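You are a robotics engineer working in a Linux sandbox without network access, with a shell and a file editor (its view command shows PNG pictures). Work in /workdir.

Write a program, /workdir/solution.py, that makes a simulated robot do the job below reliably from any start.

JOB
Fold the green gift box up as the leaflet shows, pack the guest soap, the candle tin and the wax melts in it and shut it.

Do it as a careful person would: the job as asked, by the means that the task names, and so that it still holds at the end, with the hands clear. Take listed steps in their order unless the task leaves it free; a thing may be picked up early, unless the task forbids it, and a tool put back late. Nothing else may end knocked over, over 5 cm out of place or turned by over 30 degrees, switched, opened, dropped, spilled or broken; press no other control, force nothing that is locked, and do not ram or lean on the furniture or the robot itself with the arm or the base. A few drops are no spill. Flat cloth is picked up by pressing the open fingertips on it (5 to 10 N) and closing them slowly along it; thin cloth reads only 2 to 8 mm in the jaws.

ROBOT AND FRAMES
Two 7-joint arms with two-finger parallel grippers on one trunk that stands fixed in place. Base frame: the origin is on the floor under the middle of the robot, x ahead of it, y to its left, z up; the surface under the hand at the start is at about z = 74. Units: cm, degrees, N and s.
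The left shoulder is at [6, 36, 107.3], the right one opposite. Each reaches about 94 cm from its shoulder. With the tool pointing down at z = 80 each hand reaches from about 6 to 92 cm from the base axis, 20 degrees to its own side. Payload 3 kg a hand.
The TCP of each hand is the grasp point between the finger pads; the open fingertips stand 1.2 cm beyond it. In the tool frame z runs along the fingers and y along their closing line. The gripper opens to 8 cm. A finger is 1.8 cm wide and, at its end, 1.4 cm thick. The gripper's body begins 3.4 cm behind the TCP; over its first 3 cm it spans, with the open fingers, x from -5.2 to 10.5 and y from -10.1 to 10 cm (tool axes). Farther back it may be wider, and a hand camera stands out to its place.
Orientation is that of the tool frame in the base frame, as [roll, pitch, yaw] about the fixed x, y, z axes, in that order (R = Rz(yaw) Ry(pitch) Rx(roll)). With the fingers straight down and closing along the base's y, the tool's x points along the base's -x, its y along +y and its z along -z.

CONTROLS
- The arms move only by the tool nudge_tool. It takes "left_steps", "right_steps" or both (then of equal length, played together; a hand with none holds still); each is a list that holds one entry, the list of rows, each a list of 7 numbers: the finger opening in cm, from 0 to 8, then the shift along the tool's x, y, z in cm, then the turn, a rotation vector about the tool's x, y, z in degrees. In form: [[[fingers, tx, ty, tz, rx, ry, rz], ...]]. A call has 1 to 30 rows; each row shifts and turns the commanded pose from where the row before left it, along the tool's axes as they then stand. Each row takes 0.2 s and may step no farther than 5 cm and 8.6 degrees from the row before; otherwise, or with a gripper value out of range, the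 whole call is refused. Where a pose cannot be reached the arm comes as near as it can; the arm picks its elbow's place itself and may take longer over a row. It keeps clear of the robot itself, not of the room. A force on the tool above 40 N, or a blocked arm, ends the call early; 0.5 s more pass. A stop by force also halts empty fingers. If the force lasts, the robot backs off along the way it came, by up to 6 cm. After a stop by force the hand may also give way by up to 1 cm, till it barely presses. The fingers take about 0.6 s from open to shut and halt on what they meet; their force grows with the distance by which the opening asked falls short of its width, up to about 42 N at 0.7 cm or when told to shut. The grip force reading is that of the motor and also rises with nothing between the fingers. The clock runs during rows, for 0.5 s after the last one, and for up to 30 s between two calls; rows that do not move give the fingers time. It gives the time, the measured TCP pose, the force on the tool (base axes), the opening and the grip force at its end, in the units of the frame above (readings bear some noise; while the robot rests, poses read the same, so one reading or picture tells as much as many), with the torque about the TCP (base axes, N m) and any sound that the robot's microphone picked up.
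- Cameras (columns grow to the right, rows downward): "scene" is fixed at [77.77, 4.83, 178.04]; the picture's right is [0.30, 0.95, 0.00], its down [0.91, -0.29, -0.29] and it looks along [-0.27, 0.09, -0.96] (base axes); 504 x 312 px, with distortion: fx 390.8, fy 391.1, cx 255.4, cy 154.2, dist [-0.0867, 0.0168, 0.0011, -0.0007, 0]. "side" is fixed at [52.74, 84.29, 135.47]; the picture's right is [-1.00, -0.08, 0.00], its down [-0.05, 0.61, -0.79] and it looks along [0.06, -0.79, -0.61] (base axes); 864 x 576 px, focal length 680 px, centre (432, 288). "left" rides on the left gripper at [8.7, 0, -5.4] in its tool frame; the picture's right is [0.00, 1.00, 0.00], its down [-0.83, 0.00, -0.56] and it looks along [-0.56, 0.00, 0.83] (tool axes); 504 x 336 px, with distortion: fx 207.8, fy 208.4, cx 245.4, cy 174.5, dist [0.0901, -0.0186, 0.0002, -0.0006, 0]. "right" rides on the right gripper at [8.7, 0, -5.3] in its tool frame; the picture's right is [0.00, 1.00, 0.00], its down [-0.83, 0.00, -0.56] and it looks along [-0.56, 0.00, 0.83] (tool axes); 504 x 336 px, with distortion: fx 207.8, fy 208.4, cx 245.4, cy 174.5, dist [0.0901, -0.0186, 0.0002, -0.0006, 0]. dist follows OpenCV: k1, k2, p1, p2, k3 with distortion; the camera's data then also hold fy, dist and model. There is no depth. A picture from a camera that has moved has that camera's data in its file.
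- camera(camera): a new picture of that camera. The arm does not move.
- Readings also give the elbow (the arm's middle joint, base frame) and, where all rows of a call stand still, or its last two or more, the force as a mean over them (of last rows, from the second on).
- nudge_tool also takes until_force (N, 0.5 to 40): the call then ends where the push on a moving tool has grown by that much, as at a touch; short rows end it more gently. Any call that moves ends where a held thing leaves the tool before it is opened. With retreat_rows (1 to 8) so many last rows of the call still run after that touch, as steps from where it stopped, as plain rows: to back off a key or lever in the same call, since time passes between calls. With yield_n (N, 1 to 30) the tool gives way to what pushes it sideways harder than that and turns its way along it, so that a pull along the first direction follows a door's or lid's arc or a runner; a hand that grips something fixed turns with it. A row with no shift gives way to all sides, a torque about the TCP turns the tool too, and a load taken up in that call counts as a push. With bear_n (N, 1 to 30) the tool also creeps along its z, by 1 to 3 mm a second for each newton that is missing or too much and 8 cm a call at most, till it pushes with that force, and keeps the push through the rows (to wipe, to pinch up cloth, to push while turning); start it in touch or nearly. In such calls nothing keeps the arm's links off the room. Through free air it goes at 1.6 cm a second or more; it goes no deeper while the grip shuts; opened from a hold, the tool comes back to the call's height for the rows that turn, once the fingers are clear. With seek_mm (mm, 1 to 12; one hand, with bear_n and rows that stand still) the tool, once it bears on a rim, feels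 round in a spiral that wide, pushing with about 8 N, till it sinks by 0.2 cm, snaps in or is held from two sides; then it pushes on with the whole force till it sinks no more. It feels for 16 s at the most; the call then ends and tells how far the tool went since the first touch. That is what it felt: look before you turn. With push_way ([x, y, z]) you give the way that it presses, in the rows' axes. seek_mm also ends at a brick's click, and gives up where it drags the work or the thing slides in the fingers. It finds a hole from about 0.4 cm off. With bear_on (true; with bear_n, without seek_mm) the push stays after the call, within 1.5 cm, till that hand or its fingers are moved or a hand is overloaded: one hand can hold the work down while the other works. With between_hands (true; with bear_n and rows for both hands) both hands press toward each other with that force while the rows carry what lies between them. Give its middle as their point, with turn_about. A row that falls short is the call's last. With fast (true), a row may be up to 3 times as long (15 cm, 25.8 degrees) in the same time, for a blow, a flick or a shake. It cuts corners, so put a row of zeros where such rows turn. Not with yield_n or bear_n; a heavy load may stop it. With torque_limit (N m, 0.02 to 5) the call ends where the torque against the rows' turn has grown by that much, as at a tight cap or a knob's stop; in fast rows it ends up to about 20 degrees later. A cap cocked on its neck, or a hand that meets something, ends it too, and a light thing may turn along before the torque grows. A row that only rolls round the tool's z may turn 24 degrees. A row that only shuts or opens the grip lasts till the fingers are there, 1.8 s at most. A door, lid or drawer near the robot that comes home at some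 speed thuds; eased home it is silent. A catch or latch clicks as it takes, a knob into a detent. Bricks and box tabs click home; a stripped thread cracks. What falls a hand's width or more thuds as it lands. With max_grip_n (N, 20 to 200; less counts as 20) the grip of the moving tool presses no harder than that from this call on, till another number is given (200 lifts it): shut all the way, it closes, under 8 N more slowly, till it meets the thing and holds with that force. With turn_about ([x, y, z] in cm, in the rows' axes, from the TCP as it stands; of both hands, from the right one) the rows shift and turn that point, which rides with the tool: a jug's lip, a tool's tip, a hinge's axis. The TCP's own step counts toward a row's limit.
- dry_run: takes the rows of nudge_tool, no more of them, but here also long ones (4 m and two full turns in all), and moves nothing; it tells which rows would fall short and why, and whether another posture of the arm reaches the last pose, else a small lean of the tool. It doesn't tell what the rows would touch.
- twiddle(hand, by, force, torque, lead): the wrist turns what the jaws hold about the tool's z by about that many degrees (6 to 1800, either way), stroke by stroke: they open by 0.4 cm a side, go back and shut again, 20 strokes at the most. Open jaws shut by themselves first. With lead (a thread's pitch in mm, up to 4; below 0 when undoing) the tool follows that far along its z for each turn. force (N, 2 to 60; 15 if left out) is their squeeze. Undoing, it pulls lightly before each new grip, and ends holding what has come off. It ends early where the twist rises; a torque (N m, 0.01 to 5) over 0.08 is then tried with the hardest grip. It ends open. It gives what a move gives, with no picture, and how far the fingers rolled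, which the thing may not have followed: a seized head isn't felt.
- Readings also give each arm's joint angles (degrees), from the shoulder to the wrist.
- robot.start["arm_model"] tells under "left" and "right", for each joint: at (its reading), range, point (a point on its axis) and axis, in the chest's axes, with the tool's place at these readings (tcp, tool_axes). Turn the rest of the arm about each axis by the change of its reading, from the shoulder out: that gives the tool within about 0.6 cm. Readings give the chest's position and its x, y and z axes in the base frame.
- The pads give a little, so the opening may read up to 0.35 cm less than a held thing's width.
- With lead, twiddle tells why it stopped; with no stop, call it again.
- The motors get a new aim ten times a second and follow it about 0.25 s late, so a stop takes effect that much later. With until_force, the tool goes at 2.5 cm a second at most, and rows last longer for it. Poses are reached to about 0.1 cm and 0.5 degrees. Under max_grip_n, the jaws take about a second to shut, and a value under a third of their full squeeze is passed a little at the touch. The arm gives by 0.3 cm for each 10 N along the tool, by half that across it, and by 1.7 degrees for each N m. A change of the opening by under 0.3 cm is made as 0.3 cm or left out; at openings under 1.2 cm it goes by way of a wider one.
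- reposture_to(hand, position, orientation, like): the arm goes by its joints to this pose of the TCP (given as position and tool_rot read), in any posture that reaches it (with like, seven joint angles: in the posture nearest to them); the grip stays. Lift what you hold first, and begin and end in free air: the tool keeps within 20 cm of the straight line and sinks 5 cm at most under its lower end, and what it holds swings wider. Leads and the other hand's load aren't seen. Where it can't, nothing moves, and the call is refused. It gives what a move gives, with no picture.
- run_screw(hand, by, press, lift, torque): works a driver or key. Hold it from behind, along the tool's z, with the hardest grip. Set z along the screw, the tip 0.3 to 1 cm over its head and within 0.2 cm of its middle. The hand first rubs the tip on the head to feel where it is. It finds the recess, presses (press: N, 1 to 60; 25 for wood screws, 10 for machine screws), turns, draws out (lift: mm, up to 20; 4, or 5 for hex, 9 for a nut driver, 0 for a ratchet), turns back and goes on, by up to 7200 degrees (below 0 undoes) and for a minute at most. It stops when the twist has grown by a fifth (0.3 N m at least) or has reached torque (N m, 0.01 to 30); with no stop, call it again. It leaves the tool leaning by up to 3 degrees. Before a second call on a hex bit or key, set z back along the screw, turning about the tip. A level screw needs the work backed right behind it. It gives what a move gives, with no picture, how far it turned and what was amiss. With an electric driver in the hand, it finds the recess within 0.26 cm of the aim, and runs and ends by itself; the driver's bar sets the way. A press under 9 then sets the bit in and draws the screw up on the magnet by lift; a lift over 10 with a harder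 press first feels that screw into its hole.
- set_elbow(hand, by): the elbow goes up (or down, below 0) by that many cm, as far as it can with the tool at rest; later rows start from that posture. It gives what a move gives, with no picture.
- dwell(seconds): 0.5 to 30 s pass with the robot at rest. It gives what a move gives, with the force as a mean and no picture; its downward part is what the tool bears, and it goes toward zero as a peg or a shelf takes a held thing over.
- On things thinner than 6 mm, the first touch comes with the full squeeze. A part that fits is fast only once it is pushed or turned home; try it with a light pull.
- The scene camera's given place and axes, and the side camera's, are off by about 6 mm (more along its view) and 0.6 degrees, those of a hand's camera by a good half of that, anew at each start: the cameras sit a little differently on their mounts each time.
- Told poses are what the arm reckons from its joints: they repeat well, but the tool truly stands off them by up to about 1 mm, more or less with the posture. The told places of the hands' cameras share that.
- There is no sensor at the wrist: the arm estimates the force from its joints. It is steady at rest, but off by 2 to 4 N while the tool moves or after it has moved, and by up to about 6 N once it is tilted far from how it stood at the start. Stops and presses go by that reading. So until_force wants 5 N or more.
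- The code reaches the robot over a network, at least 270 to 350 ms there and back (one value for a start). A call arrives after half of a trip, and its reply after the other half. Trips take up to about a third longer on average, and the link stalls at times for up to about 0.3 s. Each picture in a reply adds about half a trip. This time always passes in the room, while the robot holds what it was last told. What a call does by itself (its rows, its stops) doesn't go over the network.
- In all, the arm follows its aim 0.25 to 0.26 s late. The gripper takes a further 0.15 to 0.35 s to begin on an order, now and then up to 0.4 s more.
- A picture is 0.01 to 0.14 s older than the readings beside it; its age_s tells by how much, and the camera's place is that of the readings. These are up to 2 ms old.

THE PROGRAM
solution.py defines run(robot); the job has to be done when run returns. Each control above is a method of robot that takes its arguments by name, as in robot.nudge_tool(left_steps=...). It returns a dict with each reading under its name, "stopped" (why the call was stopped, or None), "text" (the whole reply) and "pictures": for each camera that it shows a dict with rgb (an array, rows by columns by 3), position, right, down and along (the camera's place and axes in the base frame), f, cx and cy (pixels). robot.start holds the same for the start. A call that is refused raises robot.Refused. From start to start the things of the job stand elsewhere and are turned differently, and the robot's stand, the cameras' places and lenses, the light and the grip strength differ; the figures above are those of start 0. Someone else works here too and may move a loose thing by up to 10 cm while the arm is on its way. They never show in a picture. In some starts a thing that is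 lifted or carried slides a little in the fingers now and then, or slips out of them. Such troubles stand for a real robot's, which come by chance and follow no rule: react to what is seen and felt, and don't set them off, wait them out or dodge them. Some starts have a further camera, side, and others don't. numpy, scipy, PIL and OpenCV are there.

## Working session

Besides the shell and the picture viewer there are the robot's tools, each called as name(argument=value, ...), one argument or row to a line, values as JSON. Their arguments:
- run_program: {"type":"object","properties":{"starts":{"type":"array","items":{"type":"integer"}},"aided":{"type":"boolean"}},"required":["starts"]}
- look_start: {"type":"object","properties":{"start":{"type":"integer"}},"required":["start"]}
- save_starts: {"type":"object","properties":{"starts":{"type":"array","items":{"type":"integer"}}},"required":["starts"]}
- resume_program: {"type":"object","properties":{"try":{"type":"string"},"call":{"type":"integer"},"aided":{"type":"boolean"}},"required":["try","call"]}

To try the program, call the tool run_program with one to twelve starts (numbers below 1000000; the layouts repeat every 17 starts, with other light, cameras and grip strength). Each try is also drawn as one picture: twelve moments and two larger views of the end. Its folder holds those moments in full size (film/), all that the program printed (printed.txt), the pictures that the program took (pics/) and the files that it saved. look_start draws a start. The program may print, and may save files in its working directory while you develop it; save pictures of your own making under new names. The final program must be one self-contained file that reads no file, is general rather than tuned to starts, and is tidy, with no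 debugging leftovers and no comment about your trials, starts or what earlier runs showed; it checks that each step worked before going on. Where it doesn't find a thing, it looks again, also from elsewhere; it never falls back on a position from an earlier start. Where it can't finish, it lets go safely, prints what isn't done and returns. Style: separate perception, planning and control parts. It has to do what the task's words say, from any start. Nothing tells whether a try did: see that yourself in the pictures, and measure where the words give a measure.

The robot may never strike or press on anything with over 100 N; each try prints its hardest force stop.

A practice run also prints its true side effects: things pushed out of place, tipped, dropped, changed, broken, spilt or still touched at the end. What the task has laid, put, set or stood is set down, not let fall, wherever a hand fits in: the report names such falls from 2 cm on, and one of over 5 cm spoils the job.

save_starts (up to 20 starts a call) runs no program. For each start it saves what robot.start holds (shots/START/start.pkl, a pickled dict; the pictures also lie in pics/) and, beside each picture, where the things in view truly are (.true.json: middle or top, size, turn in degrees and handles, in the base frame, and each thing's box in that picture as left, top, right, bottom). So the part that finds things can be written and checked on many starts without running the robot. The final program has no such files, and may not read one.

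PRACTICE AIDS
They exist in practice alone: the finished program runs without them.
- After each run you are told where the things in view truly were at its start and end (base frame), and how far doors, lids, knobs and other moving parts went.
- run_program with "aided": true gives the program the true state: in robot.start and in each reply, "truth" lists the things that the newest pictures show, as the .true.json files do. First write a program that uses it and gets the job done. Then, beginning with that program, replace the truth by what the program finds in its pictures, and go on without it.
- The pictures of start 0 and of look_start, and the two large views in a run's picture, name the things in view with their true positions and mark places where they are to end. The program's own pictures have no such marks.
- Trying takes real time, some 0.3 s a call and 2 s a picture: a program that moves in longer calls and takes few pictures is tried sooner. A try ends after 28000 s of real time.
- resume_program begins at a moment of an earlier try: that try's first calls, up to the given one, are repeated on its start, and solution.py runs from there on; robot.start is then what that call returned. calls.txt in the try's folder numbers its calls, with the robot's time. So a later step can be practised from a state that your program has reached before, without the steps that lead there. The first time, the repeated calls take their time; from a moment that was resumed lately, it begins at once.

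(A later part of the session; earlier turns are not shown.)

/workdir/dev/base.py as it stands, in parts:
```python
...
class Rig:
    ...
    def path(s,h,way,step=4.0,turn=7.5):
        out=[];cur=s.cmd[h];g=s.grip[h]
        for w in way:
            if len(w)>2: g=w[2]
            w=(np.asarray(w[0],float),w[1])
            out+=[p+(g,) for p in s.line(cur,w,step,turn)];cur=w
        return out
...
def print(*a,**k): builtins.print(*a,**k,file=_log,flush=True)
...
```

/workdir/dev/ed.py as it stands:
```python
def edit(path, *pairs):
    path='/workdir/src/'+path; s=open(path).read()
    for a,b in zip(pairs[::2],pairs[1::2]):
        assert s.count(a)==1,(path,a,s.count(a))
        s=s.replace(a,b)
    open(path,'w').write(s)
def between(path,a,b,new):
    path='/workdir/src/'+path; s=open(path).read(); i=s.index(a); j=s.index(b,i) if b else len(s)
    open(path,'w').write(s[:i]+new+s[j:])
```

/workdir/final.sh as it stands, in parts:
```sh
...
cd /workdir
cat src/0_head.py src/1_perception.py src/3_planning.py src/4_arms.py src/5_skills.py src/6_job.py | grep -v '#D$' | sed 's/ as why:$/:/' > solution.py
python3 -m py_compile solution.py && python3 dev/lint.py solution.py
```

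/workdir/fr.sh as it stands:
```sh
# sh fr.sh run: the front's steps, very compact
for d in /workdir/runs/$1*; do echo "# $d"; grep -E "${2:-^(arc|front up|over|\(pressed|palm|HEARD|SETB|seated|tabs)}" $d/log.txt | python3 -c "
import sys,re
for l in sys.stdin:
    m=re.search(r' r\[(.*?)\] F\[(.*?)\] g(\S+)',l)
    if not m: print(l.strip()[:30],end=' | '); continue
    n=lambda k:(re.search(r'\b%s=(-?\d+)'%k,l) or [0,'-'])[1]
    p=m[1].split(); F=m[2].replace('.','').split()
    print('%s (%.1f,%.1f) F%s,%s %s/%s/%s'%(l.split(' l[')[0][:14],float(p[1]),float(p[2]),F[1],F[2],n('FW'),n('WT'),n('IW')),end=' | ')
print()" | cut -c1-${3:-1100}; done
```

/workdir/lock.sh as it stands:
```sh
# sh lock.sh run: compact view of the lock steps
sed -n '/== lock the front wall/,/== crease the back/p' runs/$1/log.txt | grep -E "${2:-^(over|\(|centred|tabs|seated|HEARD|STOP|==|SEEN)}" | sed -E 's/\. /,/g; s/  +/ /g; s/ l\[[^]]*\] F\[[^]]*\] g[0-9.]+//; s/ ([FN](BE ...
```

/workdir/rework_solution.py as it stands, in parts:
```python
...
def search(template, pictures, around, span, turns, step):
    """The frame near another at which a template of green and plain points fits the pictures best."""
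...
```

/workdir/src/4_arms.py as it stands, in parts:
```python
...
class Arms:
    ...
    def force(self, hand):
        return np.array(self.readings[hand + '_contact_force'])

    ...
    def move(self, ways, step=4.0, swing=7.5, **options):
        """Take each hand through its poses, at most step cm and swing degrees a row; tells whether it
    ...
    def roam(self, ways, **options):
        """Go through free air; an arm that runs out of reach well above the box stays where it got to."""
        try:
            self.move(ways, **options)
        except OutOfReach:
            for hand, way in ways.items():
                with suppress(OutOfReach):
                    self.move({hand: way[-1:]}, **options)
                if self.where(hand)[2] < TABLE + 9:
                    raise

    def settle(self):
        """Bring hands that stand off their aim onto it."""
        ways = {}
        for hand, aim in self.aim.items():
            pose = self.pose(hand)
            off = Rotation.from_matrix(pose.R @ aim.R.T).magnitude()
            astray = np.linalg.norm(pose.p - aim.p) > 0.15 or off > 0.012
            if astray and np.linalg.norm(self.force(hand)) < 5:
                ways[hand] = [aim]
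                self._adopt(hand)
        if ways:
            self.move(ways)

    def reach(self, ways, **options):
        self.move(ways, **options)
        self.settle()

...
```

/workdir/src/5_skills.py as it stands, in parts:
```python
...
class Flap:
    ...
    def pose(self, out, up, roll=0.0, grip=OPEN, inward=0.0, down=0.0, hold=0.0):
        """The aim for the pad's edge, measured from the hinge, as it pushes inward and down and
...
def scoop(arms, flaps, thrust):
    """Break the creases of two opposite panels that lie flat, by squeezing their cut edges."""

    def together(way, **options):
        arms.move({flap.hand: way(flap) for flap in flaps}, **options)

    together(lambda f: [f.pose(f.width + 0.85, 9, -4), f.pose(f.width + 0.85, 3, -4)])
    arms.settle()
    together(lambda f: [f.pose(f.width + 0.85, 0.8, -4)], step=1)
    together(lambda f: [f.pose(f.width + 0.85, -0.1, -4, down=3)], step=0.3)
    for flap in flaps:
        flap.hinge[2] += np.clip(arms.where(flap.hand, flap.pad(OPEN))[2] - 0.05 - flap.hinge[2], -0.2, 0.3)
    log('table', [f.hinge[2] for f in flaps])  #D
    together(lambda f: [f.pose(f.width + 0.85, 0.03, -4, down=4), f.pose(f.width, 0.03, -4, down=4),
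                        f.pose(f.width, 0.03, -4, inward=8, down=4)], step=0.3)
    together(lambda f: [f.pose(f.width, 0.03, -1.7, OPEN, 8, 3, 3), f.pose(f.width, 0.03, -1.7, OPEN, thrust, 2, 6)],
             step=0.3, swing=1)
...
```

run_program(
  starts=[204,206,208,209,212,214,215,199],
  aided=true,
)

```text
start 204: the program ran to its end; ended at 950 s after 414 calls; force stops 0; side effects: none; picture: runs/124_start204/film.png
truly, at the start (base frame, cm): green gift box middle [54.9, 8.1, 74.1], turned 4.0 degrees; guest soap middle [69.3, -9.3, 75.1], turned -18.0 degrees; green gift box inside top [54.9, 8.3, 74.3], turned 4.0 degrees; candle tin middle [51.2, -20.0, 75.1], turned -138.0 degrees; wax melts middle [61.3, -27.9, 75.0], turned -2.0 degrees; gift box leaflet middle [83.7, 25.0, 87.3], turned -107.0 degrees; green gift box right back ear middle [64.7, 20.0, 74.1], turned to 0.0 degrees (shut 90.0, open 0.0); green gift box back wall middle [54.1, 19.2, 74.1], turned to -0.0 degrees (shut 90.0, open 0.0); green gift box right lid wing middle [62.9, 30.9, 74.1], turned to 0.0 degrees (shut 90.0, open 0.0); green gift box inner wall middle [56.1, -8.7, 74.1], turned to 0.0 degrees (shut 90.0, open 0.0); green gift box right side middle [65.5, 8.9, 74.1], turned to -0.0 degrees (shut 90.0, open 0.0); green gift box lid middle [53.3, 29.9, 74.1], turned to 0.0 degrees (shut 90.0, open 0.0); green gift box wall top middle [55.9, -5.9, 74.1], turned to -0.0 degrees (shut 90.0, open 0.0); green gift box left front ear middle [45.1, -3.9, 74.1], turned to -0.0 degrees (shut 90.0, open 0.0); green gift box front wall middle [55.7, -3.1, 74.1], turned to -0.0 degrees (shut 90.0, open 0.0); green gift box left back ear middle [43.5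, 18.4, 74.1], turned to 0.0 degrees (shut 90.0, open 0.0)
truly, at the end (base frame, cm): green gift box middle [46.2, 3.6, 74.1], turned -4.0 degrees; guest soap middle [48.7, 6.7, 75.4], turned -93.0 degrees; green gift box inside top [46.2, 3.8, 74.3], turned -4.0 degrees; candle tin middle [42.7, 6.3, 75.4], turned -51.0 degrees; wax melts middle [45.9, -0.4, 75.3], turned -93.0 degrees; green gift box wall top middle [45.7, -4.7, 79.2], turned to 88.5 degrees (shut 90.0, open 0.0); green gift box right front ear middle [50.9, -5.0, 76.7], turned to 89.6 degrees (shut 90.0, open 0.0); green gift box lid flap middle [45.7, -3.9, 77.0], turned to 86.7 degrees (shut 90.0, open 0.0); green gift box front wall middle [45.6, -5.1, 76.7], turned to 89.4 degrees (shut 90.0, open 0.0); green gift box inner wall middle [45.7, -4.3, 76.7], turned to 90.7 degrees (shut 90.0, open 0.0); green gift box lid middle [46.2, 4.3, 79.1], turned to 93.0 degrees (shut 90.0, open 0.0); green gift box left front ear middle [40.4, -4.4, 76.7], turned to 89.6 degrees (shut 90.0, open 0.0); green gift box right lid wing middle [53.9, 3.5, 77.1], turned to 89.2 degrees (shut 90.0, open 0.0); green gift box right side middle [54.3, 3.1, 76.7], turned to 89.3 degrees (shut 90.0, open 0.0); green gift box left lid wing middle [38.5, 4.5, 77.1], turned to 89.2 degrees (shut 90.0, open 0.0); green gift box left side middle [38.0, 4.1, 76.7], turned to 89.3 degrees (shut 90.0, open 0.0)
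truly, parts that move: green gift box right back ear turns from 90 (shut) to 0 (open) degrees: 0 at the start, -16.5 to 171.5 on the way, 89.5 at the end; green gift box back wall turns from 90 (shut) to 0 (open) degrees: -0 at the start, -0.8 to 90.5 on the way, 87.5 at the end; green gift box right lid wing turns from 90 (shut) to 0 (open) degrees: 0 at the start, 0 to 162.1 on the way, 89.2 at the end; green gift box inner wall turns from 90 (shut) to 0 (open) degrees: 0 at the start, 0 to 108.5 on the way, 90.7 at the end; green gift box right side turns from 90 (shut) to 0 (open) degrees: -0 at the start, -0 to 144.8 on the way, 89.3 at the end; green gift box lid turns from 90 (shut) to 0 (open) degrees: 0 at the start, -1.4 to 93 on the way, 93 at the end; green gift box wall top turns from 90 (shut) to 0 (open) degrees: -0 at the start, -0 to 92.1 on the way, 88.5 at the end; green gift box left front ear turns from 90 (shut) to 0 (open) degrees: -0 at the start, -8.4 to 167.4 on the way, 89.6 at the end
The box is folded, packed and shut.

start 206: the program ran to its end; ended at 984 s after 448 calls; force stops 0; side effects: none; picture: runs/124_start206/film.png
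truly, at the start (base frame, cm): green gift box middle [59.5, 12.6, 74.1], turned 3.0 degrees; guest soap middle [42.4, -18.4, 75.1], turned 120.0 degrees; green gift box inside top [59.4, 12.7, 74.3], turned 3.0 degrees; candle tin middle [62.8, -14.6, 75.1], turned -151.0 degrees; wax melts middle [51.4, -16.1, 75.0], turned -30.0 degrees; green gift box back wall middle [58.9, 23.7, 74.1], turned to -0.0 degrees (shut 90.0, open 0.0); green gift box left back ear middle [48.3, 23.2, 74.1], turned to 0.0 degrees (shut 90.0, open 0.0); green gift box lid middle [58.4, 34.4, 74.1], turned to 0.0 degrees (shut 90.0, open 0.0); green gift box right back ear middle [69.5, 24.2, 74.1], turned to 0.0 degrees (shut 90.0, open 0.0); green gift box left side middle [48.8, 12.0, 74.1], turned to -0.0 degrees (shut 90.0, open 0.0); green gift box left lid wing middle [48.7, 34.2, 74.1], turned to 0.0 degrees (shut 90.0, open 0.0); gift box leaflet middle [83.5, 23.8, 87.3], turned -78.0 degrees; green gift box right side middle [70.1, 13.1, 74.1], turned to -0.0 degrees (shut 90.0, open 0.0); green gift box right lid wing middle [68.0, 35.2, 74.1], turned to 0.0 degrees (shut 90.0, open 0.0); green gift box front wall middle [60.0, 1.4, 74.1], turned to -0.0 degrees (shut 90.0, open 0.0); green gift box lid flap middle [57.9, 44.5, 74.1], turned to 0.0 degrees (shut 90.0, open 0.0)
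truly, at the end (base frame, cm): green gift box middle [49.9, 5.0, 74.1], turned -2.0 degrees; guest soap middle [52.4, 8.1, 75.4], turned 88.0 degrees; green gift box inside top [49.9, 5.2, 74.3], turned -2.0 degrees; candle tin middle [46.9, 7.7, 75.4], turned -61.0 degrees; wax melts middle [49.9, 1.2, 75.3], turned -92.0 degrees; green gift box wall top middle [49.6, -3.3, 79.2], turned to 89.2 degrees (shut 90.0, open 0.0); green gift box right front ear middle [54.9, -3.5, 76.7], turned to 89.6 degrees (shut 90.0, open 0.0); green gift box lid flap middle [49.6, -2.5, 76.9], turned to 86.7 degrees (shut 90.0, open 0.0); green gift box front wall middle [49.6, -3.7, 76.7], turned to 89.4 degrees (shut 90.0, open 0.0); green gift box inner wall middle [49.6, -2.9, 76.7], turned to 90.0 degrees (shut 90.0, open 0.0); green gift box lid middle [49.9, 5.7, 79.1], turned to 93.0 degrees (shut 90.0, open 0.0); green gift box left front ear middle [44.4, -3.1, 76.7], turned to 89.6 degrees (shut 90.0, open 0.0); green gift box right lid wing middle [57.7, 5.2, 77.1], turned to 88.5 degrees (shut 90.0, open 0.0); green gift box right side middle [58.1, 4.8, 76.7], turned to 89.3 degrees (shut 90.0, open 0.0); green gift box left lid wing middle [42.2, 5.7, 77.1], turned to 88.3 degrees (shut 90.0, open 0.0); green gift box left side middle [41.7, 5.3, 76.7], turned to 89.3 degrees (shut 90.0, open 0.0)
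truly, parts that move: green gift box back wall turns from 90 (shut) to 0 (open) degrees: -0 at the start, -1 to 90.5 on the way, 87.5 at the end; green gift box left back ear turns from 90 (shut) to 0 (open) degrees: 0 at the start, -5.9 to 167.1 on the way, 89.4 at the end; green gift box lid turns from 90 (shut) to 0 (open) degrees: 0 at the start, -1.4 to 93 on the way, 93 at the end; green gift box right back ear turns from 90 (shut) to 0 (open) degrees: 0 at the start, -16 to 167.8 on the way, 89.5 at the end; green gift box left side turns from 90 (shut) to 0 (open) degrees: -0 at the start, -0 to 139.4 on the way, 89.3 at the end; green gift box left lid wing turns from 90 (shut) to 0 (open) degrees: 0 at the start, 0 to 161.2 on the way, 88.3 at the end; green gift box right side turns from 90 (shut) to 0 (open) degrees: -0 at the start, -0 to 144.6 on the way, 89.3 at the end; green gift box right lid wing turns from 90 (shut) to 0 (open) degrees: 0 at the start, 0 to 161.3 on the way, 88.5 at the end
Setback: the candle tin is not squarely in the jaws
The box is folded, packed and shut.

start 208: the program ran to its end; ended at 968 s after 440 calls; force stops 0; side effects: none; picture: runs/124_start208/film.png
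truly, at the start (base frame, cm): green gift box middle [54.5, 0.8, 74.1], turned 12.0 degrees; guest soap middle [65.5, -22.6, 75.1], turned 70.0 degrees; green gift box inside top [54.5, 0.9, 74.3], turned 12.0 degrees; candle tin middle [38.8, -33.0, 75.1], turned -41.0 degrees; wax melts middle [53.4, -25.1, 75.0], turned -3.0 degrees; green gift box left side middle [44.1, -1.5, 74.1], turned to 0.0 degrees (shut 90.0, open 0.0); green gift box back wall middle [52.1, 11.7, 74.1], turned to -0.0 degrees (shut 90.0, open 0.0); green gift box left back ear middle [41.7, 9.3, 74.1], turned to 0.0 degrees (shut 90.0, open 0.0); green gift box right side middle [64.9, 3.1, 74.1], turned to 0.0 degrees (shut 90.0, open 0.0); green gift box front wall middle [56.9, -10.2, 74.1], turned to -0.0 degrees (shut 90.0, open 0.0); green gift box left front ear middle [46.6, -12.5, 74.1], turned to -0.0 degrees (shut 90.0, open 0.0); green gift box right back ear middle [62.5, 13.9, 74.1], turned to 0.0 degrees (shut 90.0, open 0.0); green gift box lid middle [49.8, 22.1, 74.1], turned to 0.0 degrees (shut 90.0, open 0.0); green gift box left lid wing middle [40.3, 20.3, 74.1], turned to 0.0 degrees (shut 90.0, open 0.0); green gift box wall top middle [57.6, -12.9, 74.1], turned to -0.0 degrees (shut 90.0, open 0.0); green gift box inner wall middle [58.2, -15.7, 74.1], turned to 0.0 degrees (shut 90.0, open 0.0)
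truly, at the end (base frame, cm): green gift box middle [47.5, 4.3, 74.1], turned -3.0 degrees; guest soap middle [50.0, 7.7, 75.4], turned 87.0 degrees; green gift box inside top [47.5, 4.5, 74.3], turned -3.0 degrees; candle tin middle [44.1, 7.3, 75.4], turned 46.0 degrees; wax melts middle [47.2, 0.5, 75.3], turned -93.0 degrees; green gift box wall top middle [47.0, -4.0, 79.2], turned to 88.6 degrees (shut 90.0, open 0.0); green gift box right front ear middle [52.3, -4.3, 76.7], turned to 89.6 degrees (shut 90.0, open 0.0); green gift box lid flap middle [47.1, -3.2, 76.9], turned to 86.7 degrees (shut 90.0, open 0.0); green gift box front wall middle [47.0, -4.3, 76.7], turned to 89.4 degrees (shut 90.0, open 0.0); green gift box inner wall middle [47.1, -3.6, 76.7], turned to 90.6 degrees (shut 90.0, open 0.0); green gift box lid middle [47.5, 5.1, 79.1], turned to 93.0 degrees (shut 90.0, open 0.0); green gift box left front ear middle [41.8, -3.7, 76.7], turned to 89.6 degrees (shut 90.0, open 0.0); green gift box right lid wing middle [55.3, 4.3, 77.1], turned to 88.2 degrees (shut 90.0, open 0.0); green gift box right side middle [55.7, 3.9, 76.7], turned to 89.3 degrees (shut 90.0, open 0.0); green gift box left lid wing middle [39.8, 5.2, 77.1], turned to 88.6 degrees (shut 90.0, open 0.0); green gift box left side middle [39.3, 4.8, 76.7], turned to 89.3 degrees (shut 90.0, open 0.0)
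truly, parts that move: green gift box left side turns from 90 (shut) to 0 (open) degrees: 0 at the start, 0 to 138.5 on the way, 89.3 at the end; green gift box back wall turns from 90 (shut) to 0 (open) degrees: -0 at the start, -0.6 to 90.5 on the way, 87.5 at the end; green gift box left back ear turns from 90 (shut) to 0 (open) degrees: 0 at the start, -4.7 to 167.2 on the way, 89.5 at the end; green gift box right side turns from 90 (shut) to 0 (open) degrees: 0 at the start, 0 to 144.5 on the way, 89.3 at the end; green gift box front wall turns from 90 (shut) to 0 (open) degrees: -0 at the start, -0.1 to 90.8 on the way, 89.4 at the end; green gift box left front ear turns from 90 (shut) to 0 (open) degrees: -0 at the start, -4.6 to 170.7 on the way, 89.6 at the end; green gift box right back ear turns from 90 (shut) to 0 (open) degrees: 0 at the start, -15.9 to 169.9 on the way, 89.4 at the end; green gift box lid turns from 90 (shut) to 0 (open) degrees: 0 at the start, -1.4 to 93 on the way, 93 at the end
The box is folded, packed and shut.

start 209: the program ran to its end; ended at 944 s after 424 calls; force stops 1, the hardest at 44 N; side effects: none; picture: runs/124_start209/film.png
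truly, at the start (base frame, cm): green gift box middle [51.4, 7.3, 74.1], turned -8.0 degrees; guest soap middle [45.3, -17.0, 75.1], turned 158.0 degrees; green gift box inside top [51.4, 7.4, 74.3], turned -8.0 degrees; candle tin middle [72.0, -13.7, 75.1], turned -35.0 degrees; wax melts middle [63.1, -20.7, 75.0], turned 165.0 degrees; green gift box back wall middle [53.0, 18.3, 74.1], turned to -0.0 degrees (shut 90.0, open 0.0); green gift box right back ear middle [63.5, 16.7, 74.1], turned to 0.0 degrees (shut 90.0, open 0.0); green gift box lid middle [54.6, 28.9, 74.1], turned to 0.0 degrees (shut 90.0, open 0.0); green gift box right lid wing middle [64.2, 27.8, 74.1], turned to 0.0 degrees (shut 90.0, open 0.0); green gift box right side middle [61.9, 5.7, 74.1], turned to -0.0 degrees (shut 90.0, open 0.0); green gift box left back ear middle [42.5, 19.8, 74.1], turned to 0.0 degrees (shut 90.0, open 0.0); green gift box left lid wing middle [45.1, 30.6, 74.1], turned to 0.0 degrees (shut 90.0, open 0.0); green gift box left side middle [40.8, 8.8, 74.1], turned to -0.0 degrees (shut 90.0, open 0.0); green gift box lid flap middle [56.1, 39.0, 74.1], turned to 0.0 degrees (shut 90.0, open 0.0); green gift box front wall middle [49.8, -3.8, 74.1], turned to -0.0 degrees (shut 90.0, open 0.0); green gift box right front ear middle [60.3, -5.4, 74.1], turned to -0.0 degrees (shut 90.0, open 0.0)
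truly, at the end (base frame, cm): green gift box middle [53.0, 6.6, 74.1], turned 0.0 degrees; guest soap middle [55.3, 10.0, 75.4], turned 90.0 degrees; green gift box inside top [53.0, 6.8, 74.3], turned 0.0 degrees; candle tin middle [49.7, 9.3, 75.4], turned 55.0 degrees; wax melts middle [53.1, 2.9, 75.3], turned 89.0 degrees; green gift box wall top middle [53.0, -1.7, 79.2], turned to 89.2 degrees (shut 90.0, open 0.0); green gift box right front ear middle [58.3, -1.7, 76.7], turned to 89.6 degrees (shut 90.0, open 0.0); green gift box lid flap middle [53.0, -0.9, 77.0], turned to 86.8 degrees (shut 90.0, open 0.0); green gift box front wall middle [53.0, -2.0, 76.7], turned to 89.4 degrees (shut 90.0, open 0.0); green gift box inner wall middle [53.0, -1.3, 76.7], turned to 90.0 degrees (shut 90.0, open 0.0); green gift box lid middle [53.0, 7.4, 79.1], turned to 92.9 degrees (shut 90.0, open 0.0); green gift box left front ear middle [47.8, -1.7, 76.7], turned to 89.6 degrees (shut 90.0, open 0.0); green gift box right lid wing middle [60.8, 7.0, 77.2], turned to 89.1 degrees (shut 90.0, open 0.0); green gift box right side middle [61.2, 6.6, 76.7], turned to 89.3 degrees (shut 90.0, open 0.0); green gift box left lid wing middle [45.3, 7.1, 77.2], turned to 89.9 degrees (shut 90.0, open 0.0); green gift box left side middle [44.8, 6.7, 76.7], turned to 89.3 degrees (shut 90.0, open 0.0)
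truly, parts that move: green gift box back wall turns from 90 (shut) to 0 (open) degrees: -0 at the start, -0 to 90.5 on the way, 87.5 at the end; green gift box right back ear turns from 90 (shut) to 0 (open) degrees: 0 at the start, -15.9 to 166.3 on the way, 89.5 at the end; green gift box lid turns from 90 (shut) to 0 (open) degrees: 0 at the start, -1.3 to 92.9 on the way, 92.9 at the end; green gift box right lid wing turns from 90 (shut) to 0 (open) degrees: 0 at the start, 0 to 162.6 on the way, 89.1 at the end; green gift box right side turns from 90 (shut) to 0 (open) degrees: -0 at the start, -0 to 144.6 on the way, 89.3 at the end; green gift box left back ear turns from 90 (shut) to 0 (open) degrees: 0 at the start, -7.7 to 169.1 on the way, 89.4 at the end; green gift box left lid wing turns from 90 (shut) to 0 (open) degrees: 0 at the start, 0 to 164.2 on the way, 89.9 at the end; green gift box left side turns from 90 (shut) to 0 (open) degrees: -0 at the start, -0 to 140.5 on the way, 89.3 at the end
Setback: stopped in row 3 (right hand): the force on the tool passed its limit at 44 N (the readings are from after the stop); the commanded pose is now the measured one
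The box is folded, packed and shut.

start 212: the program ran to its end; ended at 1013 s after 457 calls; force stops 0; side effects: none; picture: runs/124_start212/film.png
truly, at the start (base frame, cm): green gift box middle [61.9, 11.9, 74.1], turned -6.0 degrees; guest soap middle [81.9, -11.3, 75.1], turned 96.0 degrees; green gift box inside top [61.9, 12.1, 74.3], turned -6.0 degrees; candle tin middle [52.3, -14.1, 75.1], turned -71.0 degrees; wax melts middle [67.1, -20.7, 75.0], turned -128.0 degrees; green gift box back wall middle [63.1, 23.1, 74.1], turned to -0.0 degrees (shut 90.0, open 0.0); green gift box right side middle [72.5, 10.8, 74.1], turned to 0.0 degrees (shut 90.0, open 0.0); green gift box right back ear middle [73.7, 21.9, 74.1], turned to 0.0 degrees (shut 90.0, open 0.0); green gift box left side middle [51.3, 13.1, 74.1], turned to 0.0 degrees (shut 90.0, open 0.0); green gift box left back ear middle [52.5, 24.1, 74.1], turned to 0.0 degrees (shut 90.0, open 0.0); green gift box front wall middle [60.7, 0.8, 74.1], turned to -0.0 degrees (shut 90.0, open 0.0); green gift box lid middle [64.2, 33.6, 74.1], turned to 0.0 degrees (shut 90.0, open 0.0); green gift box wall top middle [60.4, -2.0, 74.1], turned to -0.0 degrees (shut 90.0, open 0.0); green gift box right front ear middle [71.3, -0.4, 74.1], turned to -0.0 degrees (shut 90.0, open 0.0); green gift box right lid wing middle [73.8, 33.0, 74.1], turned to 0.0 degrees (shut 90.0, open 0.0); green gift box left front ear middle [50.1, 1.9, 74.1], turned to -0.0 degrees (shut 90.0, open 0.0)
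truly, at the end (base frame, cm): green gift box middle [61.5, 2.6, 74.1], turned -2.0 degrees; guest soap middle [64.1, 5.8, 75.4], turned 88.0 degrees; green gift box inside top [61.5, 2.8, 74.3], turned -2.0 degrees; candle tin middle [58.2, 5.4, 75.4], turned 17.0 degrees; wax melts middle [61.6, -1.2, 75.3], turned -92.0 degrees; green gift box wall top middle [61.3, -5.7, 79.2], turned to 88.9 degrees (shut 90.0, open 0.0); green gift box right front ear middle [66.5, -5.9, 76.7], turned to 89.6 degrees (shut 90.0, open 0.0); green gift box lid flap middle [61.3, -4.9, 77.0], turned to 86.9 degrees (shut 90.0, open 0.0); green gift box front wall middle [61.2, -6.1, 76.7], turned to 89.4 degrees (shut 90.0, open 0.0); green gift box inner wall middle [61.3, -5.3, 76.7], turned to 90.3 degrees (shut 90.0, open 0.0); green gift box lid middle [61.6, 3.3, 79.1], turned to 92.8 degrees (shut 90.0, open 0.0); green gift box left front ear middle [56.0, -5.5, 76.7], turned to 89.6 degrees (shut 90.0, open 0.0); green gift box right lid wing middle [69.3, 2.8, 77.2], turned to 88.5 degrees (shut 90.0, open 0.0); green gift box right side middle [69.7, 2.4, 76.7], turned to 89.3 degrees (shut 90.0, open 0.0); green gift box left lid wing middle [53.8, 3.3, 77.2], turned to 89.8 degrees (shut 90.0, open 0.0); green gift box left side middle [53.4, 2.9, 76.7], turned to 89.3 degrees (shut 90.0, open 0.0)
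truly, parts that move: green gift box back wall turns from 90 (shut) to 0 (open) degrees: -0 at the start, -0.1 to 90.5 on the way, 87.5 at the end; green gift box right side turns from 90 (shut) to 0 (open) degrees: 0 at the start, 0 to 144.8 on the way, 89.3 at the end; green gift box right back ear turns from 90 (shut) to 0 (open) degrees: 0 at the start, -16.6 to 167 on the way, 89.4 at the end; green gift box left side turns from 90 (shut) to 0 (open) degrees: 0 at the start, 0 to 141.7 on the way, 89.3 at the end; green gift box left back ear turns from 90 (shut) to 0 (open) degrees: 0 at the start, -9.9 to 172 on the way, 89.5 at the end; green gift box front wall turns from 90 (shut) to 0 (open) degrees: -0 at the start, -0.1 to 90.7 on the way, 89.4 at the end; green gift box lid turns from 90 (shut) to 0 (open) degrees: 0 at the start, -1.4 to 92.8 on the way, 92.8 at the end; green gift box wall top turns from 90 (shut) to 0 (open) degrees: -0 at the start, -0 to 96.5 on the way, 88.9 at the end
The box is folded, packed and shut.

start 214: the program ran to its end; ended at 947 s after 421 calls; force stops 0; side effects: none; picture: runs/124_start214/film.png
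truly, at the start (base frame, cm): green gift box middle [68.9, 3.2, 74.1], turned 11.0 degrees; guest soap middle [51.8, -21.4, 75.1], turned -78.0 degrees; green gift box inside top [68.9, 3.4, 74.3], turned 11.0 degrees; candle tin middle [48.3, -0.5, 75.1], turned -100.0 degrees; wax melts middle [65.7, -23.7, 75.0], turned 92.0 degrees; green gift box left back ear middle [56.4, 12.1, 74.1], turned to 0.0 degrees (shut 90.0, open 0.0); green gift box left lid wing middle [55.3, 23.1, 74.1], turned to 0.0 degrees (shut 90.0, open 0.0); green gift box back wall middle [66.8, 14.2, 74.1], turned to -0.0 degrees (shut 90.0, open 0.0); green gift box lid middle [64.8, 24.6, 74.1], turned to 0.0 degrees (shut 90.0, open 0.0); green gift box left front ear middle [60.6, -9.9, 74.1], turned to -0.0 degrees (shut 90.0, open 0.0); green gift box left side middle [58.5, 1.2, 74.1], turned to -0.0 degrees (shut 90.0, open 0.0); green gift box lid flap middle [62.9, 34.6, 74.1], turned to 0.0 degrees (shut 90.0, open 0.0); green gift box inner wall middle [72.1, -13.3, 74.1], turned to 0.0 degrees (shut 90.0, open 0.0); green gift box right back ear middle [77.3, 16.1, 74.1], turned to 0.0 degrees (shut 90.0, open 0.0); green gift box right lid wing middle [74.2, 26.8, 74.1], turned to 0.0 degrees (shut 90.0, open 0.0); green gift box wall top middle [71.6, -10.6, 74.1], turned to -0.0 degrees (shut 90.0, open 0.0)
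truly, at the end (base frame, cm): green gift box middle [59.1, 6.1, 74.1], turned 4.0 degrees; guest soap middle [61.2, 9.6, 75.4], turned -86.0 degrees; green gift box inside top [59.1, 6.3, 74.3], turned 4.0 degrees; candle tin middle [55.2, 8.6, 75.4], turned 175.0 degrees; wax melts middle [59.5, 2.3, 75.3], turned 95.0 degrees; green gift box wall top middle [59.7, -2.2, 79.2], turned to 89.9 degrees (shut 90.0, open 0.0); green gift box right front ear middle [65.0, -1.8, 76.7], turned to 89.6 degrees (shut 90.0, open 0.0); green gift box lid flap middle [59.7, -1.4, 77.0], turned to 86.8 degrees (shut 90.0, open 0.0); green gift box front wall middle [59.7, -2.5, 76.7], turned to 89.4 degrees (shut 90.0, open 0.0); green gift box inner wall middle [59.7, -1.8, 76.7], turned to 89.3 degrees (shut 90.0, open 0.0); green gift box lid middle [59.0, 6.9, 79.1], turned to 92.9 degrees (shut 90.0, open 0.0); green gift box left front ear middle [54.5, -2.6, 76.7], turned to 89.6 degrees (shut 90.0, open 0.0); green gift box right lid wing middle [66.7, 7.1, 77.1], turned to 90.1 degrees (shut 90.0, open 0.0); green gift box right side middle [67.3, 6.7, 76.7], turned to 89.3 degrees (shut 90.0, open 0.0); green gift box left lid wing middle [51.4, 6.0, 77.1], turned to 89.8 degrees (shut 90.0, open 0.0); green gift box left side middle [50.9, 5.5, 76.7], turned to 89.3 degrees (shut 90.0, open 0.0)
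truly, parts that move: green gift box left back ear turns from 90 (shut) to 0 (open) degrees: 0 at the start, -9.4 to 167.8 on the way, 89.4 at the end; green gift box left lid wing turns from 90 (shut) to 0 (open) degrees: 0 at the start, 0 to 164.5 on the way, 89.8 at the end; green gift box back wall turns from 90 (shut) to 0 (open) degrees: -0 at the start, -0.9 to 90.5 on the way, 87.5 at the end; green gift box lid turns from 90 (shut) to 0 (open) degrees: 0 at the start, -0.5 to 92.9 on the way, 92.9 at the end; green gift box left front ear turns from 90 (shut) to 0 (open) degrees: -0 at the start, -9.2 to 168.2 on the way, 89.6 at the end; green gift box left side turns from 90 (shut) to 0 (open) degrees: -0 at the start, -0 to 141.5 on the way, 89.3 at the end; green gift box lid flap turns from 90 (shut) to 0 (open) degrees: 0 at the start, -6.8 to 119.1 on the way, 86.8 at the end; green gift box inner wall turns from 90 (shut) to 0 (open) degrees: 0 at the start, 0 to 106.7 on the way, 89.3 at the end
The box is folded, packed and shut.

start 215: the program ran to its end; ended at 931 s after 412 calls; force stops 0; side effects: none; picture: runs/124_start215/film.png
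truly, at the start (base frame, cm): green gift box middle [58.8, 12.3, 74.1], turned -12.0 degrees; guest soap middle [70.3, -26.5, 75.1], turned -64.0 degrees; green gift box inside top [58.8, 12.5, 74.3], turned -12.0 degrees; candle tin middle [83.9, -8.1, 75.1], turned 136.0 degrees; wax melts middle [74.0, -11.0, 75.0], turned 165.0 degrees; green gift box back wall middle [61.1, 23.3, 74.1], turned to -0.0 degrees (shut 90.0, open 0.0); green gift box right back ear middle [71.5, 21.0, 74.1], turned to 0.0 degrees (shut 90.0, open 0.0); green gift box right side middle [69.2, 10.1, 74.1], turned to 0.0 degrees (shut 90.0, open 0.0); green gift box lid middle [63.3, 33.7, 74.1], turned to 0.0 degrees (shut 90.0, open 0.0); green gift box left back ear middle [50.6, 25.4, 74.1], turned to 0.0 degrees (shut 90.0, open 0.0); green gift box right lid wing middle [72.8, 32.0, 74.1], turned to 0.0 degrees (shut 90.0, open 0.0); green gift box inner wall middle [55.3, -4.1, 74.1], turned to 0.0 degrees (shut 90.0, open 0.0); green gift box left side middle [48.3, 14.5, 74.1], turned to 0.0 degrees (shut 90.0, open 0.0); green gift box wall top middle [55.9, -1.4, 74.1], turned to -0.0 degrees (shut 90.0, open 0.0); green gift box left lid wing middle [53.9, 36.0, 74.1], turned to 0.0 degrees (shut 90.0, open 0.0); green gift box front wall middle [56.5, 1.4, 74.1], turned to -0.0 degrees (shut 90.0, open 0.0)
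truly, at the end (base frame, cm): green gift box middle [58.2, 6.7, 74.1], turned 0.0 degrees; guest soap middle [60.7, 10.1, 75.4], turned -90.0 degrees; green gift box inside top [58.2, 6.9, 74.3], turned 0.0 degrees; candle tin middle [54.6, 9.2, 75.4], turned 46.0 degrees; wax melts middle [58.3, 3.1, 75.3], turned 90.0 degrees; green gift box wall top middle [58.2, -1.7, 79.2], turned to 89.5 degrees (shut 90.0, open 0.0); green gift box right front ear middle [63.5, -1.6, 76.7], turned to 89.6 degrees (shut 90.0, open 0.0); green gift box lid flap middle [58.2, -0.8, 77.0], turned to 86.7 degrees (shut 90.0, open 0.0); green gift box front wall middle [58.2, -2.0, 76.7], turned to 89.4 degrees (shut 90.0, open 0.0); green gift box inner wall middle [58.2, -1.3, 76.7], turned to 89.7 degrees (shut 90.0, open 0.0); green gift box lid middle [58.2, 7.4, 79.1], turned to 92.9 degrees (shut 90.0, open 0.0); green gift box left front ear middle [53.0, -1.7, 76.7], turned to 89.6 degrees (shut 90.0, open 0.0); green gift box right lid wing middle [65.9, 7.1, 77.1], turned to 90.6 degrees (shut 90.0, open 0.0); green gift box right side middle [66.4, 6.7, 76.7], turned to 89.3 degrees (shut 90.0, open 0.0); green gift box left lid wing middle [50.5, 7.1, 77.1], turned to 89.3 degrees (shut 90.0, open 0.0); green gift box left side middle [50.0, 6.7, 76.7], turned to 89.3 degrees (shut 90.0, open 0.0)
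truly, parts that move: green gift box back wall turns from 90 (shut) to 0 (open) degrees: -0 at the start, -0.1 to 90.5 on the way, 87.5 at the end; green gift box right back ear turns from 90 (shut) to 0 (open) degrees: 0 at the start, -15.7 to 167.9 on the way, 89.5 at the end; green gift box right side turns from 90 (shut) to 0 (open) degrees: 0 at the start, 0 to 144.5 on the way, 89.3 at the end; green gift box lid turns from 90 (shut) to 0 (open) degrees: 0 at the start, -1.5 to 92.9 on the way, 92.9 at the end; green gift box left back ear turns from 90 (shut) to 0 (open) degrees: 0 at the start, -8 to 170.1 on the way, 89.4 at the end; green gift box right lid wing turns from 90 (shut) to 0 (open) degrees: 0 at the start, 0 to 164.3 on the way, 90.6 at the end; green gift box inner wall turns from 90 (shut) to 0 (open) degrees: 0 at the start, 0 to 102.8 on the way, 89.7 at the end; green gift box left side turns from 90 (shut) to 0 (open) degrees: 0 at the start, 0 to 140.6 on the way, 89.3 at the end
The box is folded, packed and shut.

start 199: the program ran to its end; ended at 1048 s after 454 calls; force stops 0; side effects: none; picture: runs/124_start199/film.png
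truly, at the start (base frame, cm): green gift box middle [58.4, 11.4, 74.1], turned 7.0 degrees; guest soap middle [60.3, -15.7, 75.1], turned 165.0 degrees; green gift box inside top [58.4, 11.6, 74.3], turned 7.0 degrees; candle tin middle [43.3, -11.2, 75.1], turned 161.0 degrees; wax melts middle [35.9, -9.2, 75.0], turned 106.0 degrees; green gift box back wall middle [57.0, 22.5, 74.1], turned to -0.0 degrees (shut 90.0, open 0.0); green gift box lid middle [55.8, 33.1, 74.1], turned to 0.0 degrees (shut 90.0, open 0.0); green gift box right back ear middle [67.6, 23.7, 74.1], turned to 0.0 degrees (shut 90.0, open 0.0); green gift box right lid wing middle [65.3, 34.6, 74.1], turned to 0.0 degrees (shut 90.0, open 0.0); green gift box left back ear middle [46.5, 21.2, 74.1], turned to 0.0 degrees (shut 90.0, open 0.0); green gift box left lid wing middle [46.1, 32.2, 74.1], turned to 0.0 degrees (shut 90.0, open 0.0); green gift box right side middle [69.0, 12.7, 74.1], turned to -0.0 degrees (shut 90.0, open 0.0); green gift box lid flap middle [54.5, 43.2, 74.1], turned to 0.0 degrees (shut 90.0, open 0.0); green gift box left side middle [47.8, 10.1, 74.1], turned to -0.0 degrees (shut 90.0, open 0.0); gift box leaflet middle [84.1, 7.4, 87.3], turned -77.0 degrees; green gift box front wall middle [59.7, 0.3, 74.1], turned to -0.0 degrees (shut 90.0, open 0.0)
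truly, at the end (base frame, cm): green gift box middle [49.2, 3.7, 74.1], turned 3.0 degrees; guest soap middle [51.3, 7.1, 75.4], turned 93.0 degrees; green gift box inside top [49.1, 3.9, 74.3], turned 3.0 degrees; candle tin middle [45.4, 6.1, 75.4], turned 74.0 degrees; wax melts middle [49.4, -0.1, 75.3], turned 94.0 degrees; green gift box wall top middle [49.7, -4.6, 79.2], turned to 89.7 degrees (shut 90.0, open 0.0); green gift box right front ear middle [54.9, -4.3, 76.7], turned to 89.6 degrees (shut 90.0, open 0.0); green gift box lid flap middle [49.6, -3.8, 77.0], turned to 86.9 degrees (shut 90.0, open 0.0); green gift box front wall middle [49.7, -4.9, 76.7], turned to 89.4 degrees (shut 90.0, open 0.0); green gift box inner wall middle [49.6, -4.2, 76.7], turned to 89.4 degrees (shut 90.0, open 0.0); green gift box lid middle [49.1, 4.5, 79.1], turned to 92.8 degrees (shut 90.0, open 0.0); green gift box left front ear middle [44.4, -4.9, 76.7], turned to 89.6 degrees (shut 90.0, open 0.0); green gift box right lid wing middle [56.8, 4.6, 77.2], turned to 90.1 degrees (shut 90.0, open 0.0); green gift box right side middle [57.3, 4.2, 76.7], turned to 89.3 degrees (shut 90.0, open 0.0); green gift box left lid wing middle [41.5, 3.7, 77.2], turned to 90.2 degrees (shut 90.0, open 0.0); green gift box left side middle [41.0, 3.3, 76.7], turned to 89.3 degrees (shut 90.0, open 0.0)
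truly, parts that move: green gift box back wall turns from 90 (shut) to 0 (open) degrees: -0 at the start, -0.7 to 90.5 on the way, 87.5 at the end; green gift box lid turns from 90 (shut) to 0 (open) degrees: 0 at the start, -1.3 to 92.8 on the way, 92.8 at the end; green gift box right back ear turns from 90 (shut) to 0 (open) degrees: 0 at the start, -16.6 to 170 on the way, 89.5 at the end; green gift box right lid wing turns from 90 (shut) to 0 (open) degrees: 0 at the start, 0 to 163.9 on the way, 90.1 at the end; green gift box left back ear turns from 90 (shut) to 0 (open) degrees: 0 at the start, -5.5 to 167.2 on the way, 89.4 at the end; green gift box left lid wing turns from 90 (shut) to 0 (open) degrees: 0 at the start, 0 to 163.1 on the way, 90.2 at the end; green gift box right side turns from 90 (shut) to 0 (open) degrees: -0 at the start, -0 to 144.8 on the way, 89.3 at the end; green gift box lid flap turns from 90 (shut) to 0 (open) degrees: 0 at the start, -6.2 to 119.4 on the way, 86.9 at the end
The box is folded, packed and shut.
```

```bash
cd /workdir && python3 - <<'E'
import sys; sys.path.insert(0,'dev')
from ed import *
edit('4_arms.py','''    def settle(self):
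        """Bring hands that stand off their aim onto it."""''','''    def settle(self, *free):
        """Bring hands that stand off their aim onto it, unless they press on something; the force that is read
        at a hand known to be free may be well off."""''',
'''np.linalg.norm(self.force(hand)) < 5:''','''np.linalg.norm(self.force(hand)) < (12 if hand in free else 5):''',
'''        self.move(ways, **options)
        self.settle()
''','''        self.move(ways, **options)
        self.settle(*ways)
''')
edit('5_skills.py','''    together(lambda f: [f.pose(f.width + 0.85, 9, -4), f.pose(f.width + 0.85, 3, -4)])
    arms.settle()
''','''    arms.reach({f.hand: [f.pose(f.width + 0.85, up, -4) for up in (9, 3)] for f in flaps})
''')
E
grep -n "settle" src/*.py; grep -B12 -A22 '^STOP' runs/124_start209/log.txt | sed -E 's/ l\[[^]]*\] F\[[^]]*\] g[0-9.]+//; s/ ([FN](BE|FE|w|S)|F|L|BW)=-?[0-9]+//g; s/  +/ /g' | cut -c1-130; sh fr.sh 124 '^(over l|\(pressed|centred|palm|HEARD)' 220
```

```text
src/4_arms.py:135:    def settle(self, *free):
src/4_arms.py:151:        self.settle(*ways)
tabs 18 0.0 r[ 0.08 -8.32 1.22] F[-6. -5. 18.] g0.9 FW=90 IW=106 WT=74 [51.8, 6.2] -2.0 0 #235
HEARD click, click #236
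tabs 18 1.2 r[ 0.11 -8.22 0.75] F[-4. -2. 17.] g1.2 FW=90 IW=94 WT=85 [51.8, 6.2] -2.0 0 #236
seated r[ 0.12 -8.18 0.7 ] F[-9. -6. 31.] g1.3 FW=90 IW=90 WT=89 [51.8, 6.2] -2.0 0 #237
seated r[ 0.14 -8.17 0.68] F[-9. -6. 31.] g1.6 FW=91 IW=90 WT=89 [51.8, 6.2] -2.0 0 #238
OFF right [ 0.18 0.12 -1.23] [ 38. 7. -5. 126. 1. 48. 35.] #240
SEEN 0.93 [51.94 6.37] -2.2 LOCKED err [0.14 0.17] -0.2 #244
ITEMS c[ 71.89 -13.39] 0 e0.3/0 g*[ 45.79 -24.05] 158 e0.1/0 w*[ 62.93 -24.01] 164 e0.2/0 #244
== raise the back wall 0 #244 t=512
front held r[ 0.22 -8.3 5.54] F[-10. -1. 21.] g8.0 FW=90 IW=90 WT=90 [51.8, 6.2] -2.0 0 #250
flap tipped r[ 0.19 -8.23 5.52] F[-7. -1. 20.] g8.0 FW=90 IW=90 WT=89 [51.9, 6.0] -2.0 0 #253
flap between r[ 0.19 -8.23 5.52] F[-8. -2. 20.] g8.0 FW=90 IW=90 WT=89 [51.9, 6.0] -2.0 0 #254
STOP stopped in row 3 (right hand): the force on the tool passed its limit at 44 N (the readings are from after the stop); the com
SETBACK stopped in row 3 (right hand): the force on the tool passed its limit at 44 N (the readings are from r[ 0.21 -8.74 5.33] F
SEEN 0.87 [51.97 6.59] -2.4 LOCKED err [0.07 0.09] -0.4 #263
ITEMS c[ 71.89 -13.39] 0 e0.3/0 g*[ 45.8 -24.04] 158 e0.1/0 w*[ 62.9 -23.94] 164 e0.2/0 #263
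== raise the back wall 1 #263 t=553
front held r[-0.06 -8.38 5.54] F[-9. -1. 20.] g8.0 FW=90 IW=90 WT=89 [51.9, 6.5] -2.0 0 #268
flap tipped r[-0.02 -8.4 5.53] F[-8. -2. 20.] g8.0 FW=90 IW=90 WT=89 [51.9, 6.5] -2.0 0 #271
flap between r[ 0.01 -8.31 5.53] F[-7. -1. 19.] g8.0 FW=90 IW=90 WT=89 [51.9, 6.4] -2.0 0 #272
flap pinched r[ 0.03 -8.41 5.53] F[-7. -0. 19.] g8.0 FW=89 IW=90 WT=89 [51.9, 6.5] -2.0 0 #273
led (50, 35) 0.29 r[-0.03 -8.44 5.5 ] F[-7. -1. 20.] g8.0 FW=90 IW=90 WT=89 [52.0, 6.5] -2.0 2 #274
led (92, -4) 0.29 r[-0. -8.55 5.5 ] F[-5. -1. 19.] g8.0 FW=90 IW=90 WT=89 [52.0, 6.6] -2.0 2 #275
led (30, 22) 0.29 r[ 0.03 -8.52 5.5 ] F[-6. -0. 20.] g8.0 FW=89 IW=90 WT=89 [52.0, 6.6] -2.0 2 #276
lid let go r[ 0.04 -8.46 5.45] F[-6. 1. 18.] g8.0 FW=89 IW=90 WT=89 [52.0, 6.6] -2.0 0 #277
OFF right [ 0.03 0.07 -1.08] [ 36. 4. -7. 134. 62. 37. -108.] #278
SEEN 0.94 [52.12 6.76] -2.3 LOCKED err [0.12 0.16] -0.3 #283
ITEMS c[ 71.89 -13.39] 0 e0.3/0 g*[ 45.8 -24.04] 158 e0.1/0 w*[ 62.95 -23.97] 164 e0.2/0 #283
== fold the wings in 0 #283 t=607
MOVED green gift box [0.1 0.8 3.5] #289
lid down r[-10.06 23.22 0.85] F[-4. -0. -2.] g5.4 IW=90 [52.1, 7.4] -2.0 23 #289
over wing r[-10.06 23.21 0.85] F[-3. 0. -2.] g5.4 IW=90 [52.1, 7.4] -2.0 23 #290
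bent r[-8.84 23.23 0.87] F[-6. -1. 0.] g5.5 IW=90 [51.8, 7.4] -2.0 25 #293
short 0.00 r[-8.82 23.22 0.87] F[-6. -1. -0.] g5.5 IW=90 [51.8, 7.4] -2.0 25 #294
bent r[-2.01 23.1 1.46] F[-4. 0. 3.] g5.4 IW=90 WT=89 [53.1, 7.3] 0.0 25 #298
# /workdir/runs/124_start199
over (-9.8,5.7) F-7,2 91/27/37 | (pressed (-9.2,3.8) F-1,7 91/83/36 | centred (-8.3,1.7) F0,2 90/74/106 | palm (-8.3,0.8) F0,4 90/78/101 | HEARD click, click #286 | 
# /workdir/runs/124_start204
over (-9.8,5.7) F-4,2 91/20/46 | (pressed (-9.2,3.8) F1,7 91/73/47 | centred (-8.4,1.8) F1,-2 90/73/107 | palm (-8.2,0.9) F1,-1 90/70/108 | HEARD click, click #237 | 
# /workdir/runs/124_start206
over (-9.8,5.7) F-5,1 91/20/46 | (pressed (-9.3,3.8) F0,7 91/76/44 | centred (-8.4,1.7) F0,-1 90/74/106 | palm (-8.3,0.8) F-1,4 90/79/100 | HEARD click, click #246 | 
# /workdir/runs/124_start208
over (-9.7,5.7) F-6,2 91/23/42 | (pressed (-9.1,3.9) F1,13 91/73/44 | centred (-8.3,1.7) F0,2 90/74/106 | palm (-8.2,0.8) F-2,6 90/79/100 | HEARD click, click #259 | 
# /workdir/runs/124_start209
over (-9.6,5.6) F-5,2 91/22/45 | (pressed (-9.1,3.8) F2,6 90/76/45 | centred (-8.0,1.7) F-1,2 89/74/96 | palm (-8.1,1.3) F-2,1 89/72/100 | HEARD click, click #236 | 
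# /workdir/runs/124_start212
over (-9.9,5.6) F-8,1 91/20/45 | (pressed (-9.2,3.7) F-1,7 91/83/41 | centred (-8.0,1.6) F-1,0 89/72/100 | palm (-8.1,1.0) F-1,2 89/72/101 | HEARD click, click #252 | 
# /workdir/runs/124_start214
over (-9.7,5.7) F-5,3 91/20/45 | (pressed (-9.2,3.8) F1,8 91/74/45 | centred (-8.3,1.8) F1,-1 90/74/107 | palm (-8.2,0.8) F2,2 90/76/103 | HEARD click, click #249 | 
# /workdir/runs/124_start215
over (-9.8,5.8) F-7,2 91/24/41 | (pressed (-9.2,3.9) F-3,10 91/76/39 | centred (-8.3,1.8) F-0,-2 90/78/103 | palm (-8.3,0.8) F1,3 90/79/100 | HEARD click, click #218 | 
```

```bash
cd /workdir && for d in runs/123_* runs/124_*; do echo -n "${d#runs/}: "; sed -n '/== raise the back wall/,/== fold the wings/p' $d/log.txt | grep -E '^(flap tipped|flap between|flap pinched|SETBACK)' | python3 -c "
import sys,re
for l in sys.stdin:
    m=re.search(r' l\[(.*?)\] F\[(.*?)\] g(\S+) r\[(.*?)\] F\[(.*?)\]',l); p=m[1].split(); F=m[2].replace('.','').split(); G=m[5].replace('.','').split()
    print('%s (%.1f,%.1f) F%s,%s g%s R%s F=%s'%(l[5:8],float(p[1]),float(p[2]),F[1],F[2],m[3],G[1],(re.search(r' F=(-?\d+)',l) or [0,'-'])[1]),end=' | ')
print()" | cut -c1-260; done
```

```text
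123_start1: tip (28.2,3.2) F1,0 g5.4 R-5 F=78 | bet (29.8,0.9) F1,0 g1.4 R-5 F=69 | pin (30.0,0.8) F-2,-0 g0.3 R-2 F=75 | 
123_start13: tip (28.3,3.2) F1,2 g5.3 R-3 F=77 | bet (29.9,0.9) F2,-0 g1.4 R-2 F=67 | pin (30.1,0.7) F-3,1 g0.3 R-1 F=75 | 
123_start14: tip (28.4,3.3) F2,2 g5.4 R-1 F=76 | bet (29.8,0.9) F-2,0 g1.3 R-0 F=59 | pin (30.1,0.8) F-6,1 g0.3 R1 F=73 | 
123_start15: tip (28.4,3.2) F3,2 g5.4 R-10 F=76 | bet (30.0,0.8) F3,3 g1.4 R-8 F=65 | pin (30.1,0.7) F-4,4 g0.3 R-8 F=75 | 
123_start16: tip (28.5,3.2) F3,2 g5.3 R-5 F=76 | bet (30.0,0.8) F0,3 g1.3 R-5 F=57 | pin (30.0,0.7) F-3,1 g0.3 R-2 F=74 | 
123_start7: tip (28.3,3.2) F4,0 g5.3 R-5 F=76 | bet (29.9,0.9) F2,1 g1.3 R-5 F=66 | pin (30.0,0.7) F-1,0 g0.3 R-2 F=74 | 
124_start199: tip (28.4,3.3) F4,0 g5.3 R-5 F=76 | bet (29.9,0.9) F0,-1 g1.4 R-6 F=57 | pin (29.9,0.7) F-3,-2 g0.3 R-3 F=74 | 
124_start204: tip (28.4,3.3) F5,-1 g5.3 R-4 F=77 | bet (29.9,0.8) F4,-0 g1.3 R-3 F=66 | pin (30.0,0.7) F-2,0 g0.3 R-0 F=74 | 
124_start206: tip (28.3,3.2) F2,-1 g5.3 R-4 F=78 | bet (29.8,0.8) F3,0 g1.4 R-4 F=61 | pin (30.0,0.7) F-2,-0 g0.3 R-2 F=74 | 
124_start208: tip (28.4,3.2) F2,0 g5.3 R-3 F=75 | bet (29.9,0.8) F1,1 g1.4 R-3 F=56 | pin (29.9,0.7) F-2,0 g0.3 R-3 F=74 | 
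124_start209: tip (28.5,3.2) F1,1 g5.3 R-1 F=75 | bet (30.1,0.8) F0,0 g1.3 R-2 F=55 | CK  (30.0,0.7) F-1,-2 g0.3 R-0 F=74 | tip (28.2,3.2) F2,-2 g5.4 R-2 F=46 | bet (29.8,0.9) F1,0 g1.4 R-1 F=60 | pin (30.0,0.8) F-4,0 g0.3 R-0 F=73 | 
124_start212: tip (28.4,3.3) F3,1 g5.4 R-7 F=74 | bet (29.9,0.9) F-3,1 g1.4 R-6 F=57 | pin (29.9,0.7) F-5,1 g0.3 R-3 F=73 | 
124_start214: tip (28.6,3.3) F4,1 g5.3 R-3 F=72 | bet (30.1,0.9) F-1,1 g1.3 R-2 F=55 | pin (30.0,0.8) F-4,2 g0.3 R-0 F=74 | 
124_start215: tip (28.3,3.3) F1,2 g5.3 R-10 F=78 | bet (30.0,0.9) F1,1 g1.3 R-10 F=65 | pin (30.0,0.8) F-4,2 g0.3 R-6 F=74 | 
```

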